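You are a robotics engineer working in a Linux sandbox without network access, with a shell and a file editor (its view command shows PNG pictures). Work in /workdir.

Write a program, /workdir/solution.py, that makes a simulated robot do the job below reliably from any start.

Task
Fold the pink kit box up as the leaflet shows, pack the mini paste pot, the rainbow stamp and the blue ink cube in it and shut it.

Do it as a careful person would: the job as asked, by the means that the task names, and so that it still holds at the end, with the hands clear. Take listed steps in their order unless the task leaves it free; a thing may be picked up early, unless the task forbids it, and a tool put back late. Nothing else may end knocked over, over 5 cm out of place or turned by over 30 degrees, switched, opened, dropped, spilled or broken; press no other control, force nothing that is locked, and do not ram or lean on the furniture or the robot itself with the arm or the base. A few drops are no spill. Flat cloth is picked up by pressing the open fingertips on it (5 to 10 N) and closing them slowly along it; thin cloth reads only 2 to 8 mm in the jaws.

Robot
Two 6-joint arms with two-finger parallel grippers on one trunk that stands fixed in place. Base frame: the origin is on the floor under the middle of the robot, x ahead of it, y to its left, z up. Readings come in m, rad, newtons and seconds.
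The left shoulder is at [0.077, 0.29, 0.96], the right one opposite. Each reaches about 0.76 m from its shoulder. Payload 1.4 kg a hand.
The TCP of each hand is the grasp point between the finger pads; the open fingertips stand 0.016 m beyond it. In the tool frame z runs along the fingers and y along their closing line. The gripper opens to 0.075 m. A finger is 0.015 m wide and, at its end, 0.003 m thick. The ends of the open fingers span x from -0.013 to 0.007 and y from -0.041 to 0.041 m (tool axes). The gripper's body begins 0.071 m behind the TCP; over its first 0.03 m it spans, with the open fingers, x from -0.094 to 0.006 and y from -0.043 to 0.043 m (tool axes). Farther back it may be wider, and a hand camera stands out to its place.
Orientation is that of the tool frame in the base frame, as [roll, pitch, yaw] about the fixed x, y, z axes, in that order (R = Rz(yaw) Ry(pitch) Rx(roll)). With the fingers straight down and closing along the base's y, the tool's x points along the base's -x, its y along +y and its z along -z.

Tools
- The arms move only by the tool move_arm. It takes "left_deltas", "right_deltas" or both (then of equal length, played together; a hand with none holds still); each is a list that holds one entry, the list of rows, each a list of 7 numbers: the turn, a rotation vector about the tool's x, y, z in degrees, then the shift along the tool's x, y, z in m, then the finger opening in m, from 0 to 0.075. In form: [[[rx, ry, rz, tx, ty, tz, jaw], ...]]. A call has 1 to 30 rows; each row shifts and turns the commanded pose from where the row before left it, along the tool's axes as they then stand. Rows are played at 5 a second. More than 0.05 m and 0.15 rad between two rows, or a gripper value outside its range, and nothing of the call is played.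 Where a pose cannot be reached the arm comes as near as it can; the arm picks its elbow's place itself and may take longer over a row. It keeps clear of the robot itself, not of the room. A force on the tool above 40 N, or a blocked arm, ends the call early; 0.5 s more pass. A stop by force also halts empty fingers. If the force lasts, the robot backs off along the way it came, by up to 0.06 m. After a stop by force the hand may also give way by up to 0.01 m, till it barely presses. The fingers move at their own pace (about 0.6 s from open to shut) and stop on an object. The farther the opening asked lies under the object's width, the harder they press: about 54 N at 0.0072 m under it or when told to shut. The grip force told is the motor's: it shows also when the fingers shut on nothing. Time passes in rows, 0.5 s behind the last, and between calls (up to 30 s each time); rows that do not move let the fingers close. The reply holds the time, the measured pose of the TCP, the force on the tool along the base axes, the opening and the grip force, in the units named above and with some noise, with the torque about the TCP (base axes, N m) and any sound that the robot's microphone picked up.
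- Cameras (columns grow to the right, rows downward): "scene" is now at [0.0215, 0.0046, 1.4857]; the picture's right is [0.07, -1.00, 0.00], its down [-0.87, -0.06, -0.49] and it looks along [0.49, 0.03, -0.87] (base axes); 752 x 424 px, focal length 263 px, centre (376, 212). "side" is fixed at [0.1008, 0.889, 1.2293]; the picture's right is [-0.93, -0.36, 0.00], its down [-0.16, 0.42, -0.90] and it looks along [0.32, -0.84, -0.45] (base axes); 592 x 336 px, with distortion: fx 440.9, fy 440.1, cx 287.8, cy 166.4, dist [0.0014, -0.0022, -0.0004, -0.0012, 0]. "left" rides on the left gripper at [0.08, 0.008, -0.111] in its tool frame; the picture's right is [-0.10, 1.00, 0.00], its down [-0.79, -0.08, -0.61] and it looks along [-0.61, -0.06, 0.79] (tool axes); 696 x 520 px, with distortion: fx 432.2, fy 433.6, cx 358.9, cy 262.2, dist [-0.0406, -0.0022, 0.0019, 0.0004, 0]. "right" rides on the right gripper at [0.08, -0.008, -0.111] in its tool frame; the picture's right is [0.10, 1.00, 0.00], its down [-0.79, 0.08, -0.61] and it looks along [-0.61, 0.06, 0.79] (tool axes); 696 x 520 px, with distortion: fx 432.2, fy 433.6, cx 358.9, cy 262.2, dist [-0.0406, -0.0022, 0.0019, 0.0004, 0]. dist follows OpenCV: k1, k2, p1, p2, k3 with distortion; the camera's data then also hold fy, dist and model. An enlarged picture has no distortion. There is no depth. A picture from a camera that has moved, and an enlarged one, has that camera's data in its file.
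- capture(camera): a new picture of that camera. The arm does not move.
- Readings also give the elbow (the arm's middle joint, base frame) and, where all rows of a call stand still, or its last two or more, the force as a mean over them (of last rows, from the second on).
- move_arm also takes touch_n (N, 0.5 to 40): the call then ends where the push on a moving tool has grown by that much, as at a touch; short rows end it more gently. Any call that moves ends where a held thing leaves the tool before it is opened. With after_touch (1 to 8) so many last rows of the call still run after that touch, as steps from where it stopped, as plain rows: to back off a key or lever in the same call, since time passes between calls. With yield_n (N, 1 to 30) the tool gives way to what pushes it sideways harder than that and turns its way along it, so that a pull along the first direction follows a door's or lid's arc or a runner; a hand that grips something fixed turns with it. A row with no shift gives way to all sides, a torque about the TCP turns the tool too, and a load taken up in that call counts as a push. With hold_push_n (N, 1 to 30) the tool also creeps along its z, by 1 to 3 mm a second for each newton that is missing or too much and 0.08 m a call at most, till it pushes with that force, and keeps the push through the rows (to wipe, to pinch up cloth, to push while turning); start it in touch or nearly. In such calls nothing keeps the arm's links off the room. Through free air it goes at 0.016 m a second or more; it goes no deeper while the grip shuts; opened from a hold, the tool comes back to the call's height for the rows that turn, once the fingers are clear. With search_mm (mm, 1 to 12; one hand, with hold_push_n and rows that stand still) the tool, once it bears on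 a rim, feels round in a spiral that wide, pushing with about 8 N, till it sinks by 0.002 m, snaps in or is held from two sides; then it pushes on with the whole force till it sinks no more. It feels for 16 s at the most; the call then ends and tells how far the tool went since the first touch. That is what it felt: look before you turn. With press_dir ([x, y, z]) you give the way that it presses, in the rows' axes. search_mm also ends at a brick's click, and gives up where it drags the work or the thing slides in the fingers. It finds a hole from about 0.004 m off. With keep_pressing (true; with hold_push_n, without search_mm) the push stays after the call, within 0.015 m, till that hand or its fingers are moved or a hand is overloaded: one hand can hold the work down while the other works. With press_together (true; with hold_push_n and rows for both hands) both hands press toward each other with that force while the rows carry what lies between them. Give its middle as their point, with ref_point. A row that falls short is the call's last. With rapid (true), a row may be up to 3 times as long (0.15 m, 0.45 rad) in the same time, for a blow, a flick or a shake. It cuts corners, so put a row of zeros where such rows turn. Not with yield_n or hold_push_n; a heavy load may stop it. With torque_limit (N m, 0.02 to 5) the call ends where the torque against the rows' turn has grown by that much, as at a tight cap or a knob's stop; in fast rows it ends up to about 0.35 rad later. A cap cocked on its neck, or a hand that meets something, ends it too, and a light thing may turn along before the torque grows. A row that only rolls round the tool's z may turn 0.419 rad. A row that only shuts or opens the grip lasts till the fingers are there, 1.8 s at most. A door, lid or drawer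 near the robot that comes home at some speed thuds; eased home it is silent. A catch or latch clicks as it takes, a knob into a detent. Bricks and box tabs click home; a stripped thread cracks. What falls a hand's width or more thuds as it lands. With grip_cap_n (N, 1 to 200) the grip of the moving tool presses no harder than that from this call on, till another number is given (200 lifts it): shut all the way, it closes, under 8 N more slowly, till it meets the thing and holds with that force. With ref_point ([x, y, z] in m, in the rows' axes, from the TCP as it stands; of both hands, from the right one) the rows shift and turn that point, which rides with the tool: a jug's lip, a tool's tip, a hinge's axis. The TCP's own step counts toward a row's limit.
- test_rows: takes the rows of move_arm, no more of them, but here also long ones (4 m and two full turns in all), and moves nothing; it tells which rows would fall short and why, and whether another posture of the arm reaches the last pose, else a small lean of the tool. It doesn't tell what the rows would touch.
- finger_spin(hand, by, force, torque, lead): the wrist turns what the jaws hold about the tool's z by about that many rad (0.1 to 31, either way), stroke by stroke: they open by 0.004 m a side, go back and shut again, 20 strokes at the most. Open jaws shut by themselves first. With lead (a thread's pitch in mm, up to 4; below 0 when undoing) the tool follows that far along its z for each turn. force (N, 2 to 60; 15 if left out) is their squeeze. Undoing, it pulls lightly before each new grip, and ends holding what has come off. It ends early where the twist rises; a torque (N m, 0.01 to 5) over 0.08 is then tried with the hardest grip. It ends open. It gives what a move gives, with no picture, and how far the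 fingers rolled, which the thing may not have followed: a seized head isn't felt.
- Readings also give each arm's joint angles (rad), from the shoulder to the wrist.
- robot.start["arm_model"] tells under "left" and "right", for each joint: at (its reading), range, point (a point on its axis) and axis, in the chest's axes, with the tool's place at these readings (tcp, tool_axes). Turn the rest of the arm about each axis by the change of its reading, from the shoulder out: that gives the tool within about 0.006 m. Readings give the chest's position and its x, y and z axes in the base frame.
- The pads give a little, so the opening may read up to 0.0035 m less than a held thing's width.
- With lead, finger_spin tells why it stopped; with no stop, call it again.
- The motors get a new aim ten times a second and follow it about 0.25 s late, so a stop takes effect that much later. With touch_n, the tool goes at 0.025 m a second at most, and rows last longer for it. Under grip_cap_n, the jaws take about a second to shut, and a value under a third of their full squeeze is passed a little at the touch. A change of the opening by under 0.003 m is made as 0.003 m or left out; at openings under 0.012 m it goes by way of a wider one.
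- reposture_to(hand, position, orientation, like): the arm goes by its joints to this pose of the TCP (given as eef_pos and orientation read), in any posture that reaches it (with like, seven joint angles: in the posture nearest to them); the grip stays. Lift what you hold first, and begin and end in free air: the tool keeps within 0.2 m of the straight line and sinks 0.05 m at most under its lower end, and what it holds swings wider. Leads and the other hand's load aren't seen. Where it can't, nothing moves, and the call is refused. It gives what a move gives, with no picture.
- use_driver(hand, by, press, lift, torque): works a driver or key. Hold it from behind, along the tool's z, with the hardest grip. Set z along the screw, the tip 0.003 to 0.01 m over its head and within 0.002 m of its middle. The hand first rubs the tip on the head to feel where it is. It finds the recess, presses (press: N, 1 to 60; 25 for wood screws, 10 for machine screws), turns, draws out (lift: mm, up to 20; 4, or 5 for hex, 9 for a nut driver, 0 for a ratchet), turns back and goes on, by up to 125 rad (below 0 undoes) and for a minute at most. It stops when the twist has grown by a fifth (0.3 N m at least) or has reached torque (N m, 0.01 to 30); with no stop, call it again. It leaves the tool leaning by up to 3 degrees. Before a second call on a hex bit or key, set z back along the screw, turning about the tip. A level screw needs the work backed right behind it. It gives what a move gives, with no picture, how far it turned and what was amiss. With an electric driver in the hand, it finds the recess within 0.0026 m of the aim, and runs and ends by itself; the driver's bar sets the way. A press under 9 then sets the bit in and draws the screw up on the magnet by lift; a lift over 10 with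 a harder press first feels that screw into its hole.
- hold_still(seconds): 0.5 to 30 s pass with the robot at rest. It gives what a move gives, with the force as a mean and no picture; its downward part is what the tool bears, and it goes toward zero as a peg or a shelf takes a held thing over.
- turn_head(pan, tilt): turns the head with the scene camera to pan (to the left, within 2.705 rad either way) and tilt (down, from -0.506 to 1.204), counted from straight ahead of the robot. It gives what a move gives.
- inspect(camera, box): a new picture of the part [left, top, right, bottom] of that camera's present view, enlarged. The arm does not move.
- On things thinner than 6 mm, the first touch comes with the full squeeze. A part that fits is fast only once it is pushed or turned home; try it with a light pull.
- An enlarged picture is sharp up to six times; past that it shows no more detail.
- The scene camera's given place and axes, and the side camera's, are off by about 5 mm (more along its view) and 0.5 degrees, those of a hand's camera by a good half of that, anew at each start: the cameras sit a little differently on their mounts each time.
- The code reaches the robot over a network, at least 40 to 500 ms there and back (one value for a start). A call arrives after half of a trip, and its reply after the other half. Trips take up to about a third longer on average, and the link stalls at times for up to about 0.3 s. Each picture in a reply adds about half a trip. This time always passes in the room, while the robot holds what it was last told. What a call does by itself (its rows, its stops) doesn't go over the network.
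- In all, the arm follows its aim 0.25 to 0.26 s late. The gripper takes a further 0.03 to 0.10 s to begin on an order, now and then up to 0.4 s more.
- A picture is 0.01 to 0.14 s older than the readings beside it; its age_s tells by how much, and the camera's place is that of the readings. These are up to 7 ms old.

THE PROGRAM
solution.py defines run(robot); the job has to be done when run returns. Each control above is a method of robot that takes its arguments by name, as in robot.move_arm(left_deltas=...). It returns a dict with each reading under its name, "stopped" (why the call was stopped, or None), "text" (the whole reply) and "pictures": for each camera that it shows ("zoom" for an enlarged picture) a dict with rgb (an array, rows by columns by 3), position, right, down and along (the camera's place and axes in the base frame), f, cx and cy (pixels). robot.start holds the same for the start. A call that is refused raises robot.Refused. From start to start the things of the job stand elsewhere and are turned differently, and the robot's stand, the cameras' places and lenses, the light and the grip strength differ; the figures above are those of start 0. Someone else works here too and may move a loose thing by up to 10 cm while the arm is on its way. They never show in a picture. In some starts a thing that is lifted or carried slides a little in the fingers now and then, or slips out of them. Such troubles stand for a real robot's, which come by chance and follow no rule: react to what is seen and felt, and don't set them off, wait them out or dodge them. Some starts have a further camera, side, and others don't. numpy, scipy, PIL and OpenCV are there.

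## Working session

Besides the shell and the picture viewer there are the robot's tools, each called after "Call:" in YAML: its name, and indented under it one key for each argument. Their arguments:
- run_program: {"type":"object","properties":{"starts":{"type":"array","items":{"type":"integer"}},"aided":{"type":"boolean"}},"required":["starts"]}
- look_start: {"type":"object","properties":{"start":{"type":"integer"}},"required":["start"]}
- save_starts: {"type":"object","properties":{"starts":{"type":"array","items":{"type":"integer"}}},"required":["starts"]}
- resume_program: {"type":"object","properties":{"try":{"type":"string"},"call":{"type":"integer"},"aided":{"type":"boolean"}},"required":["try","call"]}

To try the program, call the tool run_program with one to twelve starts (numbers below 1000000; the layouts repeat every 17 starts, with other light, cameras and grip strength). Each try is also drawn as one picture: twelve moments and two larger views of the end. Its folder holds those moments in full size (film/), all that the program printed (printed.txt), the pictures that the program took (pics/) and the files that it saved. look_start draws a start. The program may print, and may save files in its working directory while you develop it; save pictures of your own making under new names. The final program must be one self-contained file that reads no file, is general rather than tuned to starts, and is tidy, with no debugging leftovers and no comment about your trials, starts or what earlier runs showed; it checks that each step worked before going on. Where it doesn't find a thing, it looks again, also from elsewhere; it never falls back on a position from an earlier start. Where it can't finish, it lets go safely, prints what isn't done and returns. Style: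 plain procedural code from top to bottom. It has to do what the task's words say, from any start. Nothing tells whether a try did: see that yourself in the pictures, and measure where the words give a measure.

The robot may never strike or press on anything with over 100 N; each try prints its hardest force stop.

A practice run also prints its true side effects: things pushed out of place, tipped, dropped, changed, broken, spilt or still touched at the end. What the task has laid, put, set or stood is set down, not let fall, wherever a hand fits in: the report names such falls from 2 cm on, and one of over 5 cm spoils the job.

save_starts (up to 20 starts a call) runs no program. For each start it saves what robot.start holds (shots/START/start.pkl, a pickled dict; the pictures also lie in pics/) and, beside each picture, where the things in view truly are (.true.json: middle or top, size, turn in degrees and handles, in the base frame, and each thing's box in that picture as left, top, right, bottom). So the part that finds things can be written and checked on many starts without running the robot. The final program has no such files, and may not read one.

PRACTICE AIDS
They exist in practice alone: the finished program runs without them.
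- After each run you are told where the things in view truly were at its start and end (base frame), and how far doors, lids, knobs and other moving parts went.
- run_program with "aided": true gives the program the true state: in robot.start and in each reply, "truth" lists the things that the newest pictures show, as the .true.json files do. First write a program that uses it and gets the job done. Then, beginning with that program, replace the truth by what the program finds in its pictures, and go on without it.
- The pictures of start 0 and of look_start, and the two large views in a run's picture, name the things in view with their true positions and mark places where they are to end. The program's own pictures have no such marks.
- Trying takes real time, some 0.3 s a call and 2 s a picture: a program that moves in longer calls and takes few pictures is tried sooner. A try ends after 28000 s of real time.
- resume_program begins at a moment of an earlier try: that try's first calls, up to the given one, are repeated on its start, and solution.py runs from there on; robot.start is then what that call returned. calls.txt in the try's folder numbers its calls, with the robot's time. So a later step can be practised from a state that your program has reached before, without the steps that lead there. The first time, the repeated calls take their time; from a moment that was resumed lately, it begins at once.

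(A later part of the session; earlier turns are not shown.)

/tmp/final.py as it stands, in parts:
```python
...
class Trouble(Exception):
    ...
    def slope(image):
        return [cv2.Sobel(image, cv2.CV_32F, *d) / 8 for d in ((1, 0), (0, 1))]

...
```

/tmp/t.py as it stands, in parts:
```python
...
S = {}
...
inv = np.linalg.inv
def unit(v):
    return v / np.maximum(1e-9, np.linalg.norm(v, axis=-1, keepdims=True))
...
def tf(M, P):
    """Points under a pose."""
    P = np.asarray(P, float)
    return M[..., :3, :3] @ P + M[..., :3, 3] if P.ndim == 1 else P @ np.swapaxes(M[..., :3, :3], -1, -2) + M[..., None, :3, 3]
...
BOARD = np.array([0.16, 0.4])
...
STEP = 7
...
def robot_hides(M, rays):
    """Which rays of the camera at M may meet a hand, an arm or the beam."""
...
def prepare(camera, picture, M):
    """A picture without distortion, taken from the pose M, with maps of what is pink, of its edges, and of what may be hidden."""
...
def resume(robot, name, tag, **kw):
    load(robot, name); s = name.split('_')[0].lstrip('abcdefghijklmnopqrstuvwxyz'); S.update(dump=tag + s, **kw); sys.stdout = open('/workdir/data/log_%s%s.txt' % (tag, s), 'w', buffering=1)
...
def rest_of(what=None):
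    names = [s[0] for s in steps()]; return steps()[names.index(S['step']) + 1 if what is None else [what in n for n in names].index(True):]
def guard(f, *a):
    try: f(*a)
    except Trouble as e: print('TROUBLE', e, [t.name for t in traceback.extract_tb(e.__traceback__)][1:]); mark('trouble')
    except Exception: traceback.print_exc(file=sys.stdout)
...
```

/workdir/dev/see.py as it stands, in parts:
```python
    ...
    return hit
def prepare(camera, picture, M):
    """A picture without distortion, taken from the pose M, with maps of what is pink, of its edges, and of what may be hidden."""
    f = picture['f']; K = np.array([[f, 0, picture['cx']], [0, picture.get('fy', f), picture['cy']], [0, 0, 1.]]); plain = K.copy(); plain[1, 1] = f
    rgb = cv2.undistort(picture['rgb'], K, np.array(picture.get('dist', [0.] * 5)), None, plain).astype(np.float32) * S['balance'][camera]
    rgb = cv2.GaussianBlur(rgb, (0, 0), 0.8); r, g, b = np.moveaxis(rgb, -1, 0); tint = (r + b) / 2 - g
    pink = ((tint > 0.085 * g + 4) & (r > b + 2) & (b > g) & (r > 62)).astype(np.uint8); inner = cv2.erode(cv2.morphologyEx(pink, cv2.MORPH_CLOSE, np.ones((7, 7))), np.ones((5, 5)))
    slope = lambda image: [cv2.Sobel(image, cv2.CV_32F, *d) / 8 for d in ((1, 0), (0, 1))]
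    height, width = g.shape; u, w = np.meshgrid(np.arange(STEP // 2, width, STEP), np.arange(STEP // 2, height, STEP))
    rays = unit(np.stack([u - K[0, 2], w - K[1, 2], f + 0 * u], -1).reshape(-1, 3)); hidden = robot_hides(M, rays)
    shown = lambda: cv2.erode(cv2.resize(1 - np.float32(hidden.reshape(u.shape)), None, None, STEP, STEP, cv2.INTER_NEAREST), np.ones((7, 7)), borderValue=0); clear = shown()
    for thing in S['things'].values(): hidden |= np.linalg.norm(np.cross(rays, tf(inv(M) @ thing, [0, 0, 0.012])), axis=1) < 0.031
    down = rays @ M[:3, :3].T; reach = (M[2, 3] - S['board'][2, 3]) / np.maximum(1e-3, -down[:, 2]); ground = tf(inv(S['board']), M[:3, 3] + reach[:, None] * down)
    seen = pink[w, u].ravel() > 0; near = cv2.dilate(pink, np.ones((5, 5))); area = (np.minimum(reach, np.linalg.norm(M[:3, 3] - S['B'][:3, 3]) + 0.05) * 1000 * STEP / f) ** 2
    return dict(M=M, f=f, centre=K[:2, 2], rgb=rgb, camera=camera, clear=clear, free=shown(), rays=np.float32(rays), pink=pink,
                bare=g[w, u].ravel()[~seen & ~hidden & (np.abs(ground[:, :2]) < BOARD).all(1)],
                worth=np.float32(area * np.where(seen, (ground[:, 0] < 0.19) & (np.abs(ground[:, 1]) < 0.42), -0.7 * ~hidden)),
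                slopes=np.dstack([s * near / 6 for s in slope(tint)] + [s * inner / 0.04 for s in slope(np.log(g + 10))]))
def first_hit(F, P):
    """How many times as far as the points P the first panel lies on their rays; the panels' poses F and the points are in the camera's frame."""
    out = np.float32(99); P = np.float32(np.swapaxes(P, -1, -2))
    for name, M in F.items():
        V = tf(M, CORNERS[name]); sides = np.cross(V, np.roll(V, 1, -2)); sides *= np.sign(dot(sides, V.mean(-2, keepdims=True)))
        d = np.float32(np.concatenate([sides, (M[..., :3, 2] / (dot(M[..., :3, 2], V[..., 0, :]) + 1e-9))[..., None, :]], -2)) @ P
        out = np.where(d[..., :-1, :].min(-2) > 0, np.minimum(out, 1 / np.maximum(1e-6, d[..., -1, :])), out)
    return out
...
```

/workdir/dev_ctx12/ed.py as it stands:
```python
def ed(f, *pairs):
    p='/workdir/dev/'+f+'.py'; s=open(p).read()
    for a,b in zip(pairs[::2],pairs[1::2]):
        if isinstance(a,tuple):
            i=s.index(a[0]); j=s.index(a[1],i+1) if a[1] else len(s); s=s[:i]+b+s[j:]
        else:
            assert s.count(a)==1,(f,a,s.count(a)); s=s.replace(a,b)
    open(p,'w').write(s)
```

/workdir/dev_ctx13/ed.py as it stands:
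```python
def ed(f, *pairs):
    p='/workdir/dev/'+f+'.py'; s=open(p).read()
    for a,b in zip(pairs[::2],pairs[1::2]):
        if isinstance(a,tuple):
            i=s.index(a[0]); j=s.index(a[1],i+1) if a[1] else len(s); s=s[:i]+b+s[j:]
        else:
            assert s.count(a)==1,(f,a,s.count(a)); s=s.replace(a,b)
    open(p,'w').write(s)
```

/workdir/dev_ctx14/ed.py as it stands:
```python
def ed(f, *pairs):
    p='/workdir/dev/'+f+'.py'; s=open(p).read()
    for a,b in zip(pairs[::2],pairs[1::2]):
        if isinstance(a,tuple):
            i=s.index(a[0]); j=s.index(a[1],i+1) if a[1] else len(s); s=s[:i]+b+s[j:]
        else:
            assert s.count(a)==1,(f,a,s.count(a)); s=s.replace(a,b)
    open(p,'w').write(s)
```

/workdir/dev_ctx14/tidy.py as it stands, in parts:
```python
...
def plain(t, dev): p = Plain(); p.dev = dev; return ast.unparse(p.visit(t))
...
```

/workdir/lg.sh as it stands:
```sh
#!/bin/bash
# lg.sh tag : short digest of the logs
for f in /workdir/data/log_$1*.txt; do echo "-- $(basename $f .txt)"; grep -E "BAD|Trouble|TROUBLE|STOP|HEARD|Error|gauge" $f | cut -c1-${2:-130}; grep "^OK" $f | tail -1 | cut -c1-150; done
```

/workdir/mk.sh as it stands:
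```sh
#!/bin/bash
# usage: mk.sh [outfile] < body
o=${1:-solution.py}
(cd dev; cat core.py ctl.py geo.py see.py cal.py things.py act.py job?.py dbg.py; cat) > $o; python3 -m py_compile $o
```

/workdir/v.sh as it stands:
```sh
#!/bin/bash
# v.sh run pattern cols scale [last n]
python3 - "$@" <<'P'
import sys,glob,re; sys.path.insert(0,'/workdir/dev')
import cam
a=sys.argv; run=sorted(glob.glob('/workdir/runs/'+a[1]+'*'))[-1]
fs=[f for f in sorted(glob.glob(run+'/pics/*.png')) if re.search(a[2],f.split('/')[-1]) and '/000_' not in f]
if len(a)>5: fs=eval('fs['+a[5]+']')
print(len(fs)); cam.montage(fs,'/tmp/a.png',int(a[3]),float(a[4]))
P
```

```bash
cd /workdir; cut -c1-170 data/log_k11.txt | head -60; ./mk.sh <<'E'
def run(robot):
    resume(robot, 'j16_455', 'k', reps=['shown', 'turned', 'pressed']); guard(do_job, rest_of())
E
```

```text
== fold the right lid wing
turn the right lid wing left 0.01
turn the right lid wing left 0.40
hold front wall right 0.25
LOOK 470 r  B 1/0.3>2/0.1 
  held 475 0 0 0 g5.6 
turn the right lid wing left 0.01
look left 0.67
ANCHOR left [ 1.9 -0.3  0.2 -0.3  1.2  1.4]
[ 0.2 -0.2  0.3 -0.4  0.5  0.3]
LOOK 480 l H B 3/1.6>2/0.2 
  shown 480 2 -1 -1 g5.6 fw=90 wt=87 iw=94 ls=90 lfe=90 lbe=88 rs=89 rfe=90 rbe=100 B 2/0
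turn the right lid wing left 0.01
LOOK 487 l H B 5/1.4>1/0.7 rlw 15>7(13) 
  held 493 0 0 0 g1.0 
turn the right lid wing left 0.80
turn the right lid wing left 0.00
turn the right lid wing left 0.40
  turned 495 3 -2 5 g1.0 fw=90 wt=87 iw=94 l=21 flap=-21 ls=90 lfe=90 rs=89 rfe=90 rlw=160 B 4/1
turn the right lid wing left 0.00
LOOK 508 lr  B 3/0.2>1/0.2 
OK fold the right lid wing 508 fw=90 wt=90 iw=90 bw=19 l=5 flap=-7 ls=90 lfe=90 lbe=88 rs=90 rfe=90 rbe=100 rlw=95 113s
== fold the left lid wing
turn the left lid wing left 0.10
turn the left lid wing left 0.00
hold front wall right 0.0
LOOK 512 r  B 1/0.1>0/0.1 
  held 519 0 0 0 g5.6 
turn the left lid wing left 0.10
look left 1.32
LOOK 523 l H B 3/1.0>3/1.1 
  shown 523 2 -2 -2 g5.6 fw=90 wt=86 iw=94 flap=-9 ls=90 lfe=90 lbe=88 rs=89 rfe=90 rbe=100 B 3/1
turn the left lid wing left 0.04
LOOK 529 l H B 3/1.3>3/1.5 
  held 535 0 0 0 g1.0 
turn the left lid wing left 0.00
turn the left lid wing left 0.00
  turned 537 -2 -1 -1 g1.0 fw=90 wt=86 iw=94 l=15 flap=-18 ls=90 lfe=90 llw=160 rs=89 rfe=90 B 3/2
turn the left lid wing left 0.00
LOOK 550 lr  B 2/0.2>1/0.2 
OK fold the left lid wing 550 fw=90 wt=90 iw=90 bw=19 l=4 ls=90 lfe=90 lbe=88 llw=95 rs=90 rfe=90 rbe=100 rlw=95 215s
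== fold the flap
turn the flap left 0.04
turn the flap left 0.33
hold front wall right 0.0
LOOK 554 r  B 1/0.2>0/0.1 
  held 562 0 0 0 g5.6 
turn the flap left 0.07
look left 1.18
LOOK 566 l H B 3/1.7>3/0.6 pot 5 
  shown 566 3 -1 0 g5.6 fw=90 wt=86 iw=94 ls=90 lfe=90 lbe=88 rs=89 rfe=90 rbe=100 B 3/1
turn the flap left 0.04
LOOK 573 l H B 5/1.0>2/0.4 pot 5? 
  held 579 0 0 0 g1.0 
turn the flap left 0.00
turn the flap left 0.34
  turned 581 0 -2 -2 g1.0 fw=90 wt=86 iw=94 l=10 flap=114 ls=90 lfe=90 llw=93 rs=89 rfe=90 rlw=93 B 4/0
turn the flap left 0.00
ANCHOR right [-1.2  0.2  0.2 -0.7 -1.1 -1.1]
[-0.6  0.1  0.3 -0.6 -0.9 -0.7]
```

Call:
resume_program:
  try: "068_start1036"
  call: 455
  aided: true

```text
start 1036: the program ran to its end; ended at 1342 s after 261 calls; force stops 0; side effects: none; picture: runs/070_start1036/film.png
truly, at the start (base frame, m): pink kit box middle [0.348, 0.092, 0.739], turned 44.0 degrees; mini paste pot middle [0.38, -0.145, 0.752], turned 137.0 degrees; pink kit box inside top [0.347, 0.093, 0.74], turned 44.0 degrees; rainbow stamp middle [0.579, 0.051, 0.749], turned 80.0 degrees; blue ink cube middle [0.633, -0.044, 0.748], turned -134.0 degrees; pink kit box left front ear middle [0.348, -0.062, 0.739], turned to -0.0 degrees (shut 90.0, open 0.0); pink kit box left back ear middle [0.195, 0.098, 0.739], turned to 0.0 degrees (shut 90.0, open 0.0); pink kit box back wall middle [0.271, 0.172, 0.739], turned to -0.0 degrees (shut 90.0, open 0.0); pink kit box left side middle [0.27, 0.018, 0.739], turned to -0.0 degrees (shut 90.0, open 0.0); black project board middle [0.344, 0.104, 0.734], turned -46.0 degrees; pink kit box front wall middle [0.424, 0.012, 0.739], turned to -0.0 degrees (shut 90.0,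 open 0.0); pink kit box wall top middle [0.444, -0.008, 0.739], turned to -0.0 degrees (shut 90.0, open 0.0); pink kit box inner wall middle [0.463, -0.028, 0.739], turned to -0.0 degrees (shut 90.0, open 0.0); pink kit box lid middle [0.197, 0.25, 0.739], turned to 0.0 degrees (shut 90.0, open 0.0); pink kit box left lid wing middle [0.124, 0.184, 0.739], turned to 0.0 degrees (shut 90.0, open 0.0); pink kit box right back ear middle [0.349, 0.246, 0.739], turned to 0.0 degrees (shut 90.0, open 0.0)
truly, at the end (base frame, m): pink kit box middle [0.379, 0.032, 0.739], turned 5.0 degrees; mini paste pot middle [0.345, 0.0, 0.754], turned 98.0 degrees; rainbow stamp middle [0.413, 0.007, 0.751], turned 81.0 degrees; blue ink cube middle [0.41, 0.071, 0.75], turned -175.0 degrees; shut purple tin middle [0.085, 0.552, 0.74], turned -33.0 degrees; shut green tin middle [0.164, 0.624, 0.74], turned -40.0 degrees; pink kit box wall top middle [0.385, -0.05, 0.791], turned to 85.7 degrees (shut 90.0, open 0.0); pink kit box left front ear middle [0.333, -0.054, 0.765], turned to 89.6 degrees (shut 90.0, open 0.0); pink kit box front wall middle [0.385, -0.052, 0.765], turned to 89.5 degrees (shut 90.0, open 0.0); pink kit box inner wall middle [0.385, -0.047, 0.766], turned to 93.4 degrees (shut 90.0, open 0.0); pink kit box lid flap middle [0.385, -0.044, 0.763], turned to 86.7 degrees (shut 90.0, open 0.0); shut orange tin middle [0.082, 0.636, 0.74], turned -65.0 degrees; pink kit box right front ear middle [0.437, -0.046, 0.765], turned to 89.6 degrees (shut 90.0, open 0.0); pink kit box left side middle [0.298, 0.026, 0.765], turned to 89.5 degrees (shut 90.0, open 0.0); pink kit box left lid wing middle [0.302, 0.028, 0.767], turned to 92.1 degrees (shut 90.0, open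 0.0); pink kit box lid middle [0.378, 0.037, 0.788], turned to 93.3 degrees (shut 90.0, open 0.0)
truly, parts that move: pink kit box left front ear turns from 90 (shut) to 0 (open) degrees: -0 at the start, -6.4 to 159.5 on the way, 89.6 at the end; pink kit box left back ear turns from 90 (shut) to 0 (open) degrees: 0 at the start, -6.4 to 156.3 on the way, 89.5 at the end; pink kit box back wall turns from 90 (shut) to 0 (open) degrees: -0 at the start, -13 to 90.5 on the way, 88.8 at the end; pink kit box left side turns from 90 (shut) to 0 (open) degrees: -0 at the start, -0 to 143.2 on the way, 89.5 at the end; pink kit box front wall turns from 90 (shut) to 0 (open) degrees: -0 at the start, -0 to 90.7 on the way, 89.5 at the end; pink kit box wall top turns from 90 (shut) to 0 (open) degrees: -0 at the start, -0 to 97.1 on the way, 85.7 at the end; pink kit box inner wall turns from 90 (shut) to 0 (open) degrees: -0 at the start, -0 to 107.2 on the way, 93.4 at the end; pink kit box lid turns from 90 (shut) to 0 (open) degrees: 0 at the start, -2.3 to 93.3 on the way, 93.3 at the end
```

```bash
cd /workdir; ./lg.sh k 150; for l in 1 9; do echo "== j$l"; grep -E -B4 -A3 "Trouble" data/log_j$l.txt | cut -c1-190; done; cat dev/job2.py
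```

```text
-- log_k11
LOOK 644 r  B 2/0.3>3/0.3 cube 10 BAD
LOOK 647 r  B 2/0.3>2/0.4 cube 12 BAD
LOOK 650 r  B 2/0.5>3/0.4 cube 10 BAD
LOOK 722 lr  B 1/0.2>1/0.2 l 92>90(94) flap 88>92(86) lbe 82>81(90) stamp 6? cube 5? BAD
OK shut the lid 722 fw=90 wt=90 iw=90 bw=88 l=90 flap=92 ls=90 lfe=90 lbe=81 llw=95 rs=90 rfe=90 rbe=99 rlw=95 516s
-- log_k16
LOOK 474 l H B 2/0.3>4/1.0 [-1, -2, -3][-1, 0, 0] BAD
LOOK 563 l H B 3/0.5>8/1.4 [-1, -8, -3][-1, 0, 1] lbe 85>84(88) BAD
LOOK 716 lr  B 2/0.0>3/0.1 l 92>89(93) llw 92>84(92) BAD
OK shut the lid 716 fw=90 wt=90 iw=90 bw=88 l=89 flap=88 ls=90 lfe=90 lbe=85 llw=84 rs=90 rfe=90 rbe=97 rlw=95 504s
-- log_k2
gauge [-0.5  0.3 -1.3] board [-1.   2.9  0. ] 0.38 [-0.1  0.6  0.3  1.  -0.  -2.2] [-0.3  0.4  0.4 -2.3 -0.6 -0.1]
Trouble: min() iterable argument is empty
Trouble: min() iterable argument is empty
Trouble: min() iterable argument is empty
Trouble: min() iterable argument is empty
Trouble: min() iterable argument is empty
Trouble: min() iterable argument is empty
Trouble: min() iterable argument is empty
OK calibrated 60  153s
-- log_k3
gauge [ 0.7 -0.5 -1.4] board [-1.   2.4  0. ] -0.06 [ 0.5  0.4  0.4 -4.1  1.2 -2.2] [ 0.2 -0.5  0.3 -1.   2.3  1.5]
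Trouble: min() iterable argument is empty
Trouble: min() iterable argument is empty
Trouble: min() iterable argument is empty
Trouble: min() iterable argument is empty
Trouble: min() iterable argument is empty
OK calibrated 59  148s
-- log_k5
gauge [-1.7 -1.3 -1.5] board [-2.8 -6.7  0. ] 0.39 [ 0.3 -0.5  0.2 -0.6  0.8  1.7] [-0.3  0.3 -0.2  1.9 -1.4  0. ]
Trouble: min() iterable argument is empty
Trouble: min() iterable argument is empty
Trouble: min() iterable argument is empty
Trouble: min() iterable argument is empty
Trouble: min() iterable argument is empty
Trouble: min() iterable argument is empty
Trouble: min() iterable argument is empty
Trouble: min() iterable argument is empty
OK calibrated 61  144s
-- log_k8
gauge [-2.6 -1.1 -2. ] board [-2.8 -5.7 -0. ] 0.28 [-0.2  0.3  0.2  2.7 -2.6 -5. ] [-0.2  0.2  0.1  2.5 -0.1 -1.2]
Trouble: min() iterable argument is empty
Trouble: min() iterable argument is empty
Trouble: min() iterable argument is empty
Trouble: min() iterable argument is empty
Trouble: min() iterable argument is empty
Trouble: min() iterable argument is empty
OK calibrated 59  143s
== j1
  braced 334 -1 3 -2 g1.0 
  borne 341 0 -8 17 g0.0 fw=81 wt=90 iw=14 ls=90 lfe=89 lbe=85 rs=90 rfe=89 rbe=80 B 1/0
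  off 345 -1 -5 -8 g0.0 fw=49 wt=53 ls=90 lfe=88 lbe=85 rs=85 rfe=87 rbe=80 B 1/0
LOOK 349 r H B 1/0.1>0/0.0 fw 50>31(25) iw 85>30(36) 
Trouble: the inner wall has not rolled over
go raise_front roll_front squeeze
LOOK 359 lr  B 0/0.0>0/0.1 iw 30>43(40) 
== roll and lock the front wall
== j9
capture 6.322 left 68
LOOK 91 l  B 1/2.6>5/2.1 [-1, 0, -5][-2, 0, 0] ls 0>0(-4) BAD
  over 93 0 0 0 g74.9 
  captured 95 0 0 0 g1.0 
Trouble: right hand out of reach, approached as far as the arm can: row 19 (row 19: the arm would meet the other arm; short by 0.007 m and 0.0 rad)
go start_sides first_side tip_blank line run_joints send play
ANCHOR right [ 1.4  0.1 -0.   0.   0.7  1.2]
[ 0.5  0.1 -0.   0.1  0.4  0.3]
--
move blue ink cube 0 right 0.755 6.0 [0.34 0.06]
LOOK 573 r  B 1/0.2>2/0.2 
  grip 579 0 0 0 g35.0 
STOP 582 stopped in row 6 (right hand): the held thing left the tool; the commanded pose is now the measured one
Trouble: stopped in row 6 (right hand): the held thing left the tool; the commanded pose is now the measured one
bring line run_joints send play
Trouble: the blue ink cube has slipped out of the fingers
go pack shift_thing
LOOK 588 lr  B 2/0.1>1/0.2 
== pack the pot, the stamp and the cube
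# ---- the loose things --------------------------------------------------------------------
def thing_grips(name):
    """Grips from above in a thing's own frame, how far askew each may be set on, their cost, the width between the fingers and the opening."""
    lie = S['lie'][name]; plain = is_round(name, lie); size = np.abs(LIES[name][lie][0][:3, :3]) @ SIZES[name]
    turn, lean, askew = grid(np.arange(0, 360, 15 if plain else 90), np.r_[-53, -50, np.arange(-48, 49, 6), 50, 53], [0] if plain else [-20, -10, 0, 10, 20])
    width = np.where(turn % 180, *size[:2]); place = S['things'][name][:3, 3]; height = 0.013 + max(0, S['board'][2, 3] - place[2]) * (on_board(place) > -0.05); R = turns(Z, turn) @ turns(Y, lean) @ DOWN
    G = poses(R, height * Z - 0.012 * R[:, :, 2] * [1, 1, 0] * (np.abs(lean)[:, None] > 45), [-0.001, 0, 0.008])
    return G, poses(turns(Z, askew), 0 * G[:, :3, 3]), np.abs(lean) / 20 + np.abs(askew) / 12 + 50 * np.maximum(0, width - 0.035), width, width + 0.024 + 0.0004 * np.abs(askew)
def shift_plan(name, spots, cost, high):
    """The best way to pick a thing up, lift it so high and set it on one of the spots: score, hand, poses for both ends, width and opening, and its new place."""
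    grips, askew, price, width, jaw = thing_grips(name); near = cloud([name]); G = level(S['things'][name], 0.012 * Z) @ askew @ grips; found = (np.inf,)
    G = np.stack([moved(backed(G, 0.02), (high - 0.015) * Z), backed(G, 0.045), G], 1)
    for h in H:
        ok = np.flatnonzero(room(h, G).min(1) > 0.07); ok = ok[np.argsort(price[ok])[:80]]; scores = price[ok] + np.array([best(h, G[i:i + 1], jaw[i], 0, near, 0.002, [])[1] for i in ok])
        for first, i in sorted(zip(scores, ok))[:14]:
            if first >= found[0]: break
            P = spots @ grips[i]; P = np.stack([moved(P, high * Z), P], 1); j, score = best(h, P, width[i] + 0.014, cost, near, 0.004, [], 20)
            if first + score < found[0]: found = (first + score, h, G[i], P[j], width[i], min(0.075, jaw[i]), spots[j])
    return found
def bring(h, start, above, G):
    """Carry what a hand holds through `start` and `above`, and lower it to G."""
    line(**{h: start}, step=0.015); travel(h, above); line(**{h: moved(G, 0.008 * Z)}, step=0.015); settle(h, 0.002); line(**{h: moved(G, -0.002 * Z)}, step=0.004); rep(h, 'put')
def shift_thing(name, spots, cost, high, worst=np.inf):
    """Pick a thing up and set it on one of the spots, or back where it was if that fails; says whether there was a good enough way to."""
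    for _ in range(4):
        score, *plan = shift_plan(name, spots, cost, high); was, lie = S['things'][name], S['lie'][name]
        if score >= worst: return False
        h, G, P, width, jaw, spot = plan; note('move', name, lie, h, score, np.degrees(np.arccos(-G[2, 2, 2])), spot[:2, 3].round(2))
        rest(other(h)); travel(h, G[1], jaw); look_again(name, h, 1); G = level(S['things'][name], 0.012 * Z) @ inv(level(was, 0.012 * Z)) @ G
        if (np.array(apart(was, S['things'][name])) < [0.008, 15]).all() and (lie == S['lie'][name] or S['again'] > 2): break
    else: raise Trouble('the %s does not stay where it was seen' % name)
    line(**{h: backed(G[2], 0.028)}); settle(h, 0.0015); line(**{h: G[2]}, step=0.007); settle(h, 0.002); grip(h, 0, 15); rep(h, 'grip')
    if gap(h) < 0.012 or abs(gap(h) - width - 0.002) > 0.009 + 0.003 * S['again']: lose(name); raise Trouble('the %s is not well in the grip' % name)
    was = S['things'].pop(name); S['aloft'].add(name); S['carrying'] = True
    if not attempt(bring, h, G[0], *P):
        spot, P = was, G[::2]
        if gap(h) > 0.012: attempt(bring, h, moved(aim(h), 0.01 * Z), *P)
    S['carrying'] = False; S['things'][name] = spot
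    if gap(h) < 0.012: S['things'][name] = moved(was, (here(h) - was)[:3, 3] * [1, 1, 0]); lose(name); raise Trouble('the %s has slipped out of the fingers' % name)
    grip(h, min(0.075, gap(h) + 0.014), 200); S['aloft'].discard(name); line(**{h: P[0]}, step=0.015)
    return True
def in_way(name, zone):
    return nearest(S['things'][name][:2, 3], zone) < 0.04
def others(name):
    return [M[:2, 3] for n, M in S['things'].items() if n != name]
def set_aside(name, zone):
    """Move a thing to a handy place on the board, away from the points `zone`."""
    spots = resting(*grid(np.arange(-0.135, 0.136, 0.015), np.arange(-0.375, 0.1, 0.015), np.arange(0, 360, 30))); P = spots[:, :2, 3]
    free, away = nearest(P, zone), nearest(P, others(name)); k = (free > 0.05) & (away > 0.06); far = nearest(P, [S['arm'][h]['point'][0, :2] for h in H])
    if not shift_thing(name, spots[k], 25 * np.maximum(0, [0.09 - free, 0.09 - away, far - 0.42]).sum(0)[k], 0.055): raise Trouble('no hand finds a way to move the ' + name)
def inside(name):
    return name not in S['missing'] and np.abs(tf(inv(S['B']), S['things'][name][:3, 3]))[:2].max() < 0.075
def packed(name):
    """Whether a thing is seen in the tray and was set down there by hand."""
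    return inside(name) and name not in S['aloft']
def pack():
    """Put the next thing into the tray, or first bring it nearer if no hand can do that in one go; one that has fallen in is set down anew."""
    name = min((name for name in SIZES if not packed(name)), key=lambda name: not inside(name))
    x, y, yaw = grid([-0.033, 0.033], [-0.028, 0.036], np.arange(0, 360, 15)); spots = S['B'] @ poses(turns(Z, yaw), np.c_[x, y, 0 * x + CARD])
    away = nearest(spots[:, :2, 3], others(name)); cost = np.abs((yaw + 45) % 90 - 45) / 60 + np.where(away > 0.052, 0, np.inf)
    if shift_thing(name, spots, cost, 0.085, 8 if inside(name) else 4.5 + S['again']): return
    if inside(name): S['aloft'].discard(name)
    else: set_aside(name, cloud(SIZES)[:-1, :2])
def find_missing():
    """Go over the board with the hand cameras until all things have been seen."""
    for u, v in ((-0.09, -0.24), (-0.09, -0.35), (0.09, -0.35), (0.09, -0.24), (0, -0.08), (0, 0.1), (0, 0.3)):
        h = 'right' if v < 0 else 'left'
        if S['missing']: rest(other(h)); attempt(view, h, tf(S['board'], [u, v, 0]))
    if S['missing']: raise Trouble('the %s is nowhere to be seen' % ' and the '.join(S['missing']))
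```

```bash
cd /workdir; rm data/log_k[2358].txt; cat dev/expo.py; OMP_NUM_THREADS=1 python3 dev/expo.py | tail -25; ls runs/066_start1035/pics | head -40 | tr '\n' ' '; ./v.sh 066_start1035 'left|zoom' 4 0.55 0:12
```

```text
import glob,cv2,numpy as np,re
seen={}
for f in glob.glob('shots/*/pics/000_left.png')+glob.glob('runs/*/pics/000_left.png'):
    s=int(re.search(r'(?:shots/|start)(\d+)/',f)[1])
    if 'runs' in f and s in seen: continue
    seen[s]=f
rows=[]
for s,f in sorted(seen.items()):
    for c in ('left','right','scene'):
        im=cv2.imread(f.replace('left',c))
        if im is None: continue
        g=im.astype(float).mean(2); fing=np.median(g[480:510,250:450]) if c!='scene' else 0
        rows.append((s,c,(im.min(2)>248).mean(),(im.max(2)>252).mean(),np.median(g),g.mean(),fing,np.percentile(g,90)))
print(len(seen),'starts')
for c in ('left','right','scene'):
    r=[x for x in rows if x[1]==c]; print(c,'p90 percentiles',np.percentile([x[7] for x in r],[0,5,25,50,75,95,100]).round())
    for x in sorted(r,key=lambda x:-x[2])[:7]: print('  ',x[0],'L%d'%(x[0]%17),'white %.2f clip %.2f median %.0f mean %.0f fingers %.0f'%x[2:7])
74 starts
left p90 percentiles [163. 180. 200. 211. 221. 243. 255.]
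   1035 L15 white 0.50 clip 0.52 median 251 mean 199 fingers 122
   14 L14 white 0.10 clip 0.12 median 165 mean 151 fingers 65
   35 L1 white 0.07 clip 0.12 median 181 mean 149 fingers 48
   2050 L10 white 0.05 clip 0.13 median 162 mean 148 fingers 47
   1029 L9 white 0.04 clip 0.06 median 173 mean 143 fingers 50
   7 L7 white 0.04 clip 0.18 median 105 mean 133 fingers 50
   2 L2 white 0.04 clip 0.11 median 182 mean 157 fingers 70
right p90 percentiles [183. 192. 203. 213. 227. 245. 249.]
   42 L8 white 0.09 clip 0.21 median 156 mean 154 fingers 82
   1024 L4 white 0.09 clip 0.17 median 168 mean 156 fingers 54
   2049 L9 white 0.08 clip 0.16 median 93 mean 136 fingers 45
   1022 L2 white 0.08 clip 0.16 median 176 mean 156 fingers 64
   2054 L14 white 0.07 clip 0.16 median 163 mean 148 fingers 76
   2041 L1 white 0.06 clip 0.08 median 174 mean 142 fingers 63
   1023 L3 white 0.06 clip 0.13 median 147 mean 141 fingers 66
scene p90 percentiles [186. 190. 204. 215. 229. 241. 253.]
   46 L12 white 0.12 clip 0.17 median 209 mean 181 fingers 0
   18 L1 white 0.08 clip 0.13 median 182 mean 158 fingers 0
   3 L3 white 0.07 clip 0.13 median 210 mean 185 fingers 0
   45 L11 white 0.06 clip 0.07 median 188 mean 172 fingers 0
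   29 L12 white 0.05 clip 0.07 median 202 mean 177 fingers 0
   1033 L13 white 0.04 clip 0.05 median 182 mean 161 fingers 0
   17 L0 white 0.04 clip 0.08 median 207 mean 180 fingers 0
000_left.json 000_left.png 000_right.json 000_right.png 000_scene.json 000_scene.png 000_side.json 000_side.png 005_scene.json 005_scene.png 006_zoom.json 006_zoom.png 008_left.json 008_left.png 011_left.json 011_left.png 014_left.json 014_left.png 016_left.json 016_left.png 019_left.json 019_left.png 021_left.json 021_left.png 025_left.json 025_left.png 028_left.json 028_left.png 030_left.json 030_left.png 033_left.json 033_left.png 035_left.json 035_left.png 039_zoom.json 039_zoom.png 042_left.json 042_left.png 045_left.json 045_left.png 12
```

View /tmp/a.png

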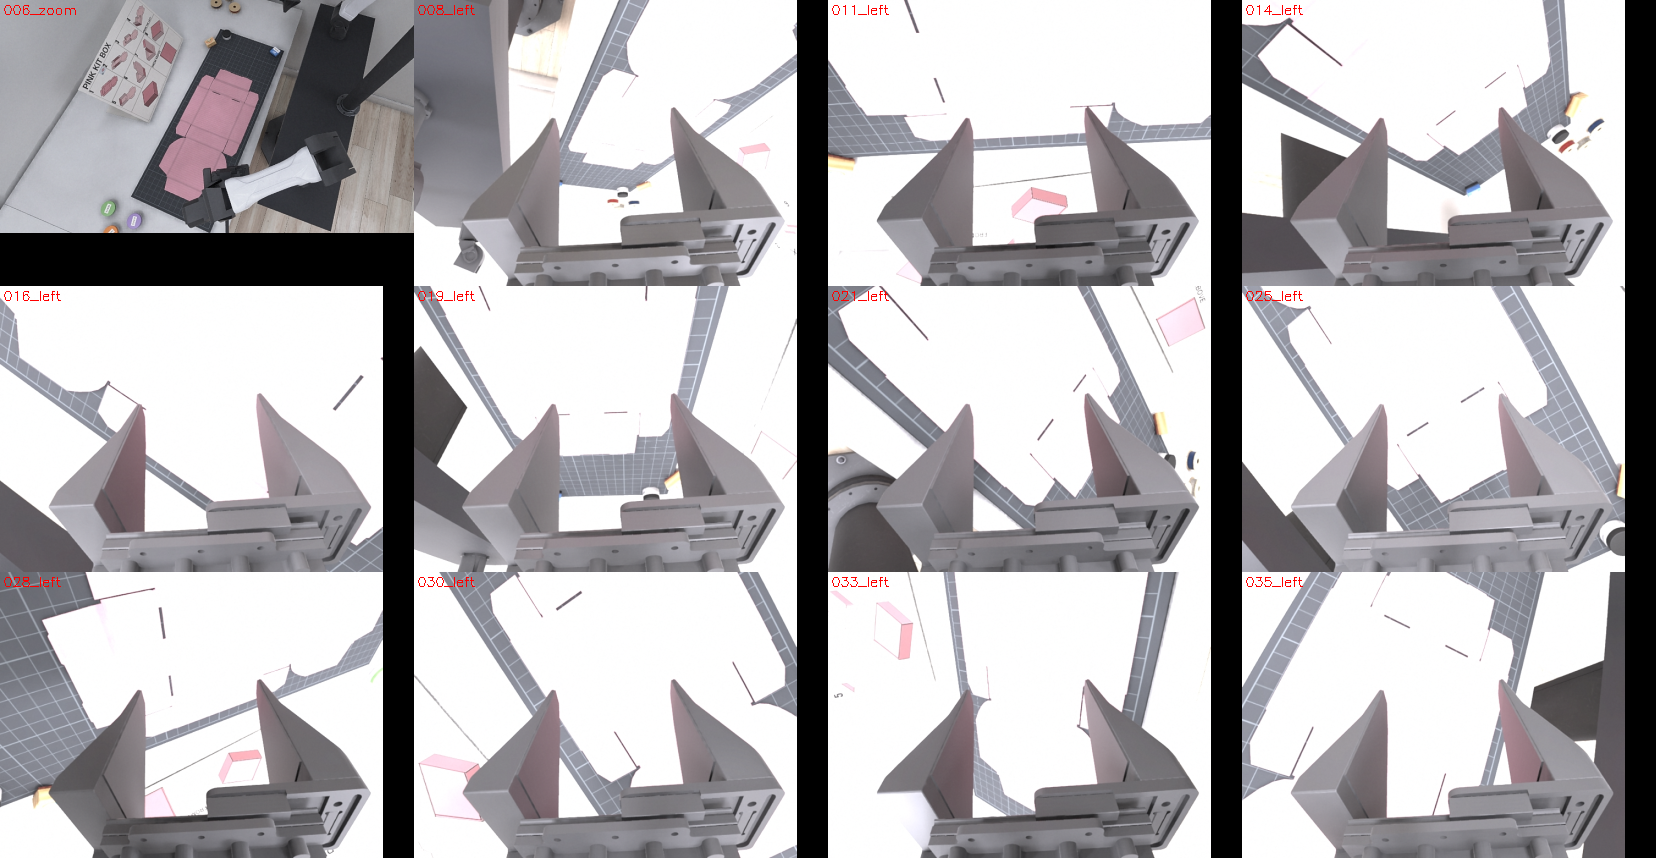

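```bash
cd /workdir; cat dev/things.py dev/cal.py
```

```text
# ---- seeing the board and the loose things ----------------------------------------------------
def read_map(v, image, P):
    """A map's values at points of the room."""
    return sample(image, pixels(v, tf(inv(v['M']), P)))
def log_colours(v):
    """The picture's logarithm, and whether it shows the robot (0), the box (0.7) or something else (1)."""
    pink = cv2.dilate(v['pink'], np.ones((3, 3))); clear = cv2.copyMakeBorder(v['clear'], 0, STEP, 0, STEP, 0)[:pink.shape[0], :pink.shape[1]]
    return np.dstack([np.log(v['rgb'] + 8), clear * (1 - 0.3 * pink)])
def slim(v):
    """What is needed of a picture to find the board."""
    return dict(M=v['M'], f=v['f'], centre=v['centre'], map=np.ascontiguousarray(log_colours(v)[..., 1::2]))
def find_board(views):
    """Fit the board's outline to where dark meets light; gives the share of the outline that was seen so."""
    u, v = np.arange(-0.15, 0.151, 0.01), np.arange(-0.39, 0.391, 0.01)
    P = np.vstack([np.c_[u, 0 * u + BOARD[1], 0 * u], np.c_[0 * v + BOARD[0], v, 0 * v]]); out = np.repeat([Y, X], [len(u), len(v)], 0); P, out = np.vstack([P, -P]), np.vstack([out, -out])
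    def contrast(C, view, width):
        foot = P - 0.008 * Z * (dot(tf(inv(S['board']), view['M'][:3, 3]) - P, out) > 0)
        inside, outside = (read_map(view, view['map'], tf(C, foot + s * width * out)) for s in (-1, 1))
        return np.clip(np.exp(outside[..., 0] - inside[..., 0]) - 1, -0.3, 1.5) * (np.minimum(inside[..., 1], outside[..., 1]) > 0.99)
    for step, n in (0.009, 9), (0.004, 3), (0.002, 2), (0.001, 2), (0.0004, 2):
        x, y, yaw = grid(*[np.arange(-n, n + 1) * step] * 3); C = S['board'] @ poses(turns(Z, 180 * yaw), np.c_[x, y, 0 * x]); score = 0
        for view in views: score = score + piecemeal(contrast, C, view, max(0.0012, step))
        i = score.sum(1).argmax(); S['board'] = C[i]
    return (score[i] > 0.3).mean()
def resting(u, v, yaw):
    """Poses of a thing at these places of the board: on it, tipped over its rim, or beside it."""
    P = np.c_[u, v, 0 * u]; over = np.abs(P) - np.r_[BOARD, 1]; d = np.maximum(0, over.max(1, keepdims=True))
    tilt = (d > 0) * (d < 0.022) * np.arcsin(0.008 / (d + 0.022)); drop = np.where(d < 0.022, d * np.sin(tilt), 0.008)
    return S['board'] @ poses(Rv(np.cross(Z, np.sign(P) * (over == d)) * tilt) @ turns(Z, yaw), P - drop * Z)
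def thing_maps(v):
    """For each pixel: its log colours, whether it counts, and whether it is dark, wooden, blue, white or red."""
    r, g, b = np.moveaxis(v['rgb'] + 8, -1, 0); level = np.median(v['bare']) + 8 if len(v['bare']) > 30 else 70; grey = np.abs(r - b) < 0.2 * g
    wood = np.clip(np.minimum.reduce([(r / b - 1.08) / 0.08, (g / b - 1.04) / 0.05, (1.5 - r / g) / 0.1]), 0, 1)
    return log_colours(v), np.float32(np.dstack([grey & (g < 1.7 * level), wood, b > 1.4 * r, grey & (g > 1.6 * level), (r > 1.35 * g) & (r > 1.45 * b)]))
def likeness(C, name, lie, v, logs, kinds, blur=0.0017):
    """How well a thing that lies so at the places C agrees with a picture, from -1 to 1: by its colours, by the outline of its upper part, and by the pot's pale body."""
    size = np.array(SIZES[name]); turn, low, under, colour = LIES[name][lie]; C = C @ turn; out = turns(Z, np.arange(7.5, 360, 15)) @ X; high = size[2]; tall = (high - low) / size[0]
    edge = 0.02 * out if name == POT else out / np.abs(out).max(1, keepdims=True) * size / 2
    normal = out if name == POT else np.round(out / 1.414 / np.abs(out).max(1, keepdims=True) - 0.2 * np.sign(out))
    sight = unit(tf(inv(C), v['M'][:3, 3]) - high * Z); facing = np.maximum(0, sight @ normal.T); face = np.vstack([0.8 * edge, 0.45 * edge[::3]])[:{STAMP: 24}.get(name)]
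    top = sight[:, 2:] / len(face) * np.ones(len(face)); middle = (low + high) / 2 * Z; share = 0.5 if under == DARK else 1
    parts = [(face + high * Z, np.where((name == CUBE) & (face[:, 0] > 0), WHITE, colour), np.maximum(0, top)), (edge + middle, [colour] * 24, facing * tall / 6),
             (face, [under] * len(face), share * np.maximum(0, -top)), (edge + low / 2 * Z, [under] * 24, share * facing * low / size[0] / 6)][:4 if lie else 2]
    P, kind, weight = (np.concatenate([part[i] for part in parts], i // 2) for i in range(3)); P = tf(C, P)
    found = read_map(v, kinds, P)[:, range(len(kind)), kind]
    score = (weight * (read_map(v, logs, P)[..., 3] > 0.99) * (2 * found - 1.3)).sum(1) / weight.sum(1) / 1.4
    aside = np.cross(Z, sight); flank = rim(name)[(aside[:, :2] @ rim(name).T).argmax(1)] @ np.eye(2, 3)
    P = np.concatenate([edge + np.where((facing > 0) == (sight[:, 2:] > 0), low, high)[..., None] * Z, np.stack([middle + flank, middle - flank], 1)], 1)
    across = np.concatenate([np.cross(np.cross(Z, normal), sight[:, None]), 6 * tall * np.stack([aside, aside], 1)], 1); weight = np.linalg.norm(across, axis=-1)
    a, b = (read_map(v, logs, tf(C, P + s * unit(across))) for s in (-blur, blur)); counts = np.minimum(a[..., 3], b[..., 3]) + np.maximum(a[..., 3], b[..., 3]) > 1.69
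    step = (a - b)[..., :3]
    step[:, :24] = np.median([np.roll(step[:, :24], k, 1) for k in (-1, 0, 1)], 0)
    outline = (weight * counts * (np.tanh(np.abs(step).max(-1) / (0.15 if colour == DARK else 0.5)) - 0.35)).sum(1) / weight.sum(1) / 1.3
    if colour == WOOD and lie == 0: P = tf(C, 0.2 * edge[::3] + high * Z); score -= 0.6 * (read_map(v, kinds, P)[..., DARK] * (read_map(v, logs, P)[..., 3] > 0.99)).max(1)  # a reel has a hole
    if colour != DARK: return score + outline
    facing = np.maximum(0, facing - 0.1); lid, body, foot = (read_map(v, logs, tf(C, edge + z * Z)) for z in (0.021, 0.012, 0.004))
    band = (np.minimum(lid[..., 3], body[..., 3]) > 0.99) * (np.tanh((np.minimum(body, foot + 0.3) - lid)[..., 1] / 0.6) - 0.4)
    return np.minimum(score, 3 * score - 1) / 4 * (score > 0) + np.minimum(0, score) + 0.8 * outline + 0.9 * (facing * band).sum(1) / (facing.sum(1) + 0.3)
def nearness(v, C):
    """How much a picture counts for things at the poses C."""
    return 1 if v['camera'] == 'scene' else np.minimum(1.5, 0.25 / np.linalg.norm(v['M'][:3, 3] - C[:, :3, 3], axis=1))
def sharpen(C, name, lie, v, maps):
    """A thing's pose as a camera close by has it, with the distance taken from its size."""
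    ray = unit(tf(C, 0.015 * Z) - v['M'][:3, 3]); aside = unit(np.cross(ray, Z)); axes = np.array([5 * ray, aside, np.cross(ray, aside)]); home = C[2, 3]
    if likeness(C[None], name, lie, v, *maps) < 0.3: return C
    for step in (0.0006, 0.0003):
        x = np.c_[tuple(grid(*[np.arange(-3, 4) * step] + [np.arange(-2, 3) * step] * 2, [0] if is_round(name, lie) else [-1, 0, 1]))]
        C = moved(C @ poses(turns(Z, 1.5 * x[:, 3]), np.zeros((1, 3))), x[:, :3] @ axes)
        C = C[(likeness(C, name, lie, v, *maps, 0.0007) + likeness(C, name, lie, v, *maps) - ((C[:, 2, 3] - home) / 0.015) ** 2).argmax()]
    return C
def matching(C, name, lie, views, maps):
    """How well a thing at the places C agrees with all the pictures."""
    return sum(piecemeal(likeness, C, name, lie, view, *m) * nearness(view, C) for view, m in zip(views, maps))
def likeliest(name, lie, views, maps):
    """Score and place of the best match for a thing that lies so: round where it was, or all over the board if it is missing."""
    was = S['things'].get(name); plain = is_round(name, lie); step = 0.004 if plain else 0.007
    x = np.c_[tuple(grid(np.arange(-0.19, 0.28, step), np.arange(-0.49, 0.45, step), [0] if plain else range(0, 180 if (name, lie) == (STAMP, 0) else 360, 30)))]
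    if name not in S['missing']: x = x[np.linalg.norm(x[:, :2] - tf(inv(S['board']), was[:3, 3])[:2], axis=1) < 0.125]
    for keep, step in ((25, 0.0015 if plain else 0.003), (3, 0.0015), (1, 0.0007), (1, 0)):
        C = resting(*x.T); score = matching(C, name, lie, views, maps) - 3 * np.maximum(0, -0.03 - on_board(C[:, :3, 3]))
        if was is not None and lie == S['lie'][name]: score += 0.2 * np.exp(-np.sum((C[:, :3, 3] - was[:3, 3]) ** 2, 1) / 0.015 ** 2)
        x = (x[np.argsort(-score)[:keep], None] + np.c_[tuple(grid(*[[0, -step, step]] * 2, [0] if plain else np.arange(-3, 4) * 2000 * step))]).reshape(-1, 3)
    return score.max(), lie, C[score.argmax()]
def find_thing(name, views, maps):
    """Look for a thing, which may lie any way up once it has been lost; says whether it was seen. It has to show well in a new place, and its old one must not be hidden."""
    was = S['things'].get(name); lies = range(len(LIES[name]) if name in S['lost'] else 1)
    score, lie, C = max([likeliest(name, lie, views, maps) for lie in lies], key=lambda match: match[0]); stayed = was is not None and apart(C, was)[0] < 0.012
    S['dbg'] = score, C, lie
    if score < (0.45 if stayed else 0.7 - 0.05 * min(4, S['again']) * (name in S['missing'])): return False
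    if not stayed and name not in S['missing'] and score < 1 and matching(was[None], name, S['lie'][name], views, maps) > -0.1: return False
    for view, m in zip(views, maps):
        if nearness(view, C[None]) > 1.1: C = sharpen(C, name, lie, view, m)
    S['dbg'] = score, C, lie
    C = C @ poses(turns(Z, np.arange(0, 360, 1 if is_round(name, lie) else 180 if lie == 0 else 360)), np.zeros((1, 3)))
    S['things'][name] = C[0 if was is None else (C[:, :3, 0] @ was[:3, 0]).argmax()]; S['lie'][name] = lie; S['missing'].discard(name)
    return True
def lose(name):
    """Note that a thing is no longer where it was thought to be."""
    S['missing'].add(name); S['lost'].add(name)
def search_box(views, B, far, turn):
    """The place, within `far` and `turn` degrees of B, where the box covers the pink best."""
    yaws = np.arange(-turn, turn + 1, 10); x, y = grid(*[np.arange(-far, far + 0.001, 0.02)] * 2); P = cloud(SIZES, np.eye(4))[:-1:5]
    C = poses(turns(Z, yaws)[:, None] @ B[:3, :3], B[:3, 3] + np.c_[x, y, 0 * x])
    score = sum(read_map(v, log_colours(v)[..., 3] * (2.2 * np.float32(v['pink']) - 0.7), tf(C, P)).sum(-1) for v in views)
    tries = np.array([B] + [slide_to_fit(views, C[i, score[i].argmax()], S['ang'], 0.008) for i in np.argsort(-score.max(1))[:5]])
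    return tries[agreement(views, tries, S['ang']).argmax()]
def explained(views, B, ang):
    """The share of the pink in the pictures that the box accounts for."""
    return agreement(views, B, ang) / (1 + sum(np.maximum(0, v['worth']).sum() for v in views))
def look(*hands):
    """Measure the box and the loose things with the scene camera and these hands' cameras; gives the things that were seen."""
    whole = tf(S['board'], np.c_[tuple(grid([-0.2, 0.2], [-0.42, 0.2], [0]))]) if S['missing'] else np.zeros((0, 3))
    views = [scene_view(np.vstack([cloud()[:-1], whole]))] + [hand_view(h) for h in hands]; fit_box(views)
    maps = [thing_maps(v) for v in views]
    for h, (name, held) in list(S['held'].items()):
        if not S['arm'][h]['push'].any() and (np.array(apart(panel(name) @ held, here(h))) > [0.006, 4]).any(): took(h, name)
    return [name for name in SIZES if find_thing(name, views, maps)]
# ---- calibration ---------------------------------------------------------------------------
FLAT = dict.fromkeys(PANELS, 0.)
def fit_camera(v, turn, shift, reaches):
    """Fit a camera's pose to the flat blank; gives the weights of that pose, or nothing if the blank is not well seen."""
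    _, _, cov, off = fit_edges([v], S['B'], FLAT, np.r_[np.zeros(6 + len(HINGES)), [turn] * 3, [shift] * 3], reaches)
    if (np.abs(off) < 0.5).sum() < max(50, 0.7 * len(off)): return None
    return np.linalg.cholesky(inv(0.1 * cov[-6:, -6:] + np.diag(np.repeat([0.002, 0.0006], 3) ** 2))).T
def fit_arms(seen, first):
    """Find the arms' errors, and the scene camera's (first guess: `first`), from the poses in which the hand cameras saw the blank."""
    spread = np.r_[np.tile(np.r_[np.radians([0.6, 0.6, 0.6, 4, 2.5, 3, 0.4, 1, 0.4]), [0.025] * 3, [0.005] * 3, [0.003] * 3], 2), 0.008, 0.008, 0.008, 0.01]
    middle = S['B'][:3, 3]; place = lambda x: poses(Rv(x[36] * Z), middle + x[37:], middle) @ first
    def misfit(z):
        x = z * spread; out = [z]
        for error, (h, a) in zip((x[:18], x[18:36]), S['arm'].items()):
            G = poses(DOWN, np.array([0.35, a['point'][0, 1], 0.87])); q = postures(h, G)
            out.append((fk(a, q + misread(a, q, error)) - G)[:3, 3] / 0.003)
            if not seen[h]: continue
            read, give, M, W = map(np.array, zip(*seen[h]))
            E = inv(place(x) @ M) @ fk(a, read + misread(a, read, error) + give) @ a['mount'] @ nudge(error[12:])
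            out.append(np.einsum('nij,nj->ni', W, np.c_[rv(E), E[:, :3, 3]]).ravel())
        return np.concatenate(out)
    x = least_squares(misfit, np.zeros(40), loss='soft_l1', f_scale=2, max_nfev=25).x * spread; D = place(x) @ inv(S['scene fix'])
    for name in ('B', 'board', 'scene fix'): S[name] = D @ S[name]
    for name, thing in S['things'].items(): S['things'][name] = D @ thing
    for error, a in zip((x[:18], x[18:36]), S['arm'].values()): a['error'] = error
    take(S['r'])
    for a in S['arm'].values(): a['aim'] = a['q']
```

```bash
cd /workdir/dev; python3 - <<'E'
from ed import ed
ed('see', ("def prepare(", "def first_hit"), '''def prepare(camera, picture, M):
    """A picture without distortion, taken from the pose M, with maps of what is pink, of its edges, and of what may be hidden."""
    f = picture['f']; K = np.array([[f, 0, picture['cx']], [0, picture.get('fy', f), picture['cy']], [0, 0, 1.]]); plain = K.copy(); plain[1, 1] = f
    raw = cv2.GaussianBlur(np.float32(cv2.undistort(picture['rgb'], K, np.array(picture.get('dist', [0.] * 5)), None, plain)), (0, 0), 0.8)
    rgb = raw * S['balance'][camera]; r, g, b = np.moveaxis(rgb, -1, 0); tint = (r + b) / 2 - g; pink = np.uint8((tint > 0.085 * g + 4) & (r > b + 2) & (b > g) & (r > 62))
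    height, width = g.shape; u, w = np.meshgrid(np.arange(STEP // 2, width, STEP), np.arange(STEP // 2, height, STEP))
    rays = unit(np.stack([u - K[0, 2], w - K[1, 2], f + 0 * u], -1).reshape(-1, 3)); hidden = robot_hides(M, rays)
    shown = lambda: cv2.erode(cv2.resize(1 - np.float32(hidden.reshape(u.shape)), None, None, STEP, STEP, cv2.INTER_NEAREST), np.ones((7, 7)), borderValue=0); clear = shown()
    for thing in S['things'].values(): hidden |= np.linalg.norm(np.cross(rays, tf(inv(M) @ thing, [0, 0, 0.012])), axis=1) < 0.031
    down = rays @ M[:3, :3].T; reach = (M[2, 3] - S['board'][2, 3]) / np.maximum(1e-3, -down[:, 2]); ground = tf(inv(S['board']), M[:3, 3] + reach[:, None] * down)
    inset = (BOARD - np.abs(ground[:, :2])).min(1); counts = (ground[:, 0] < 0.19) & (np.abs(ground[:, 1]) < 0.42); within = ~hidden & (inset > 0.04)
    washed = (raw[..., 0] > 245) & (raw[..., 2] > 215) & (pink == 0); glare = washed[w, u].ravel()
    # in an overexposed picture the card is as white as the table, and is known by lying over the dark board
    if (glare & within).sum() > 20 + 0.15 * within.sum():
        tint = tint + 40 * np.clip((raw[..., 0] - 150) / 100, 0, 1); pink |= washed; counts &= ~glare | (inset > 0.01)
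    inner = cv2.erode(cv2.morphologyEx(pink, cv2.MORPH_CLOSE, np.ones((7, 7))), np.ones((5, 5))); slope = lambda image: [cv2.Sobel(image, cv2.CV_32F, *d) / 8 for d in ((1, 0), (0, 1))]
    seen = pink[w, u].ravel() > 0; near = cv2.dilate(pink, np.ones((5, 5))); area = (np.minimum(reach, np.linalg.norm(M[:3, 3] - S['B'][:3, 3]) + 0.05) * 1000 * STEP / f) ** 2
    return dict(M=M, f=f, centre=K[:2, 2], rgb=rgb, camera=camera, clear=clear, free=shown(), rays=np.float32(rays), pink=pink,
                bare=g[w, u].ravel()[~seen & ~hidden & (inset > 0)], worth=np.float32(area * np.where(seen, counts, -0.7 * ~hidden)),
                slopes=np.dstack([s * near / 6 for s in slope(tint)] + [s * inner / 0.04 for s in slope(np.log(g + 10))]))
''')
E
cd ..; cat runs/066_start1035/pics/011_left.json | head -c 900; cat dev/shots.py; ls shots | tr '\n' ' '
```

```text
{"position": [0.3044, 0.1932, 0.9758], "right": [0.0915, 0.9956, 0.0215], "down": [0.6348, -0.0749, 0.7691], "along": [0.7673, -0.0567, -0.6388], "f": 432.2, "cx": 358.9, "cy": 262.2, "fy": 433.6, "dist": [-0.0406, -0.0022, 0.0019, 0.0004, 0], "model": "radial", "age_s": 0.111}import json,glob,pickle
def truth(s):
    t={}
    for f in glob.glob('/workdir/shots/%d/pics/*.true.json'%s):
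        d=json.load(open(f))
        for a in (d if isinstance(d,list) else d['things']): t[a['name']]=a
    return t
def start(s): return pickle.load(open('/workdir/shots/%d/start.pkl'%s,'rb'))
0 1 10 11 12 13 14 15 16 2 2040 2041 2042 2043 2044 2045 2046 2047 2048 2049 2050 2051 2052 2053 2054 2055 2056 2057 2058 2059 3 4 5 6 7 8 9 
```

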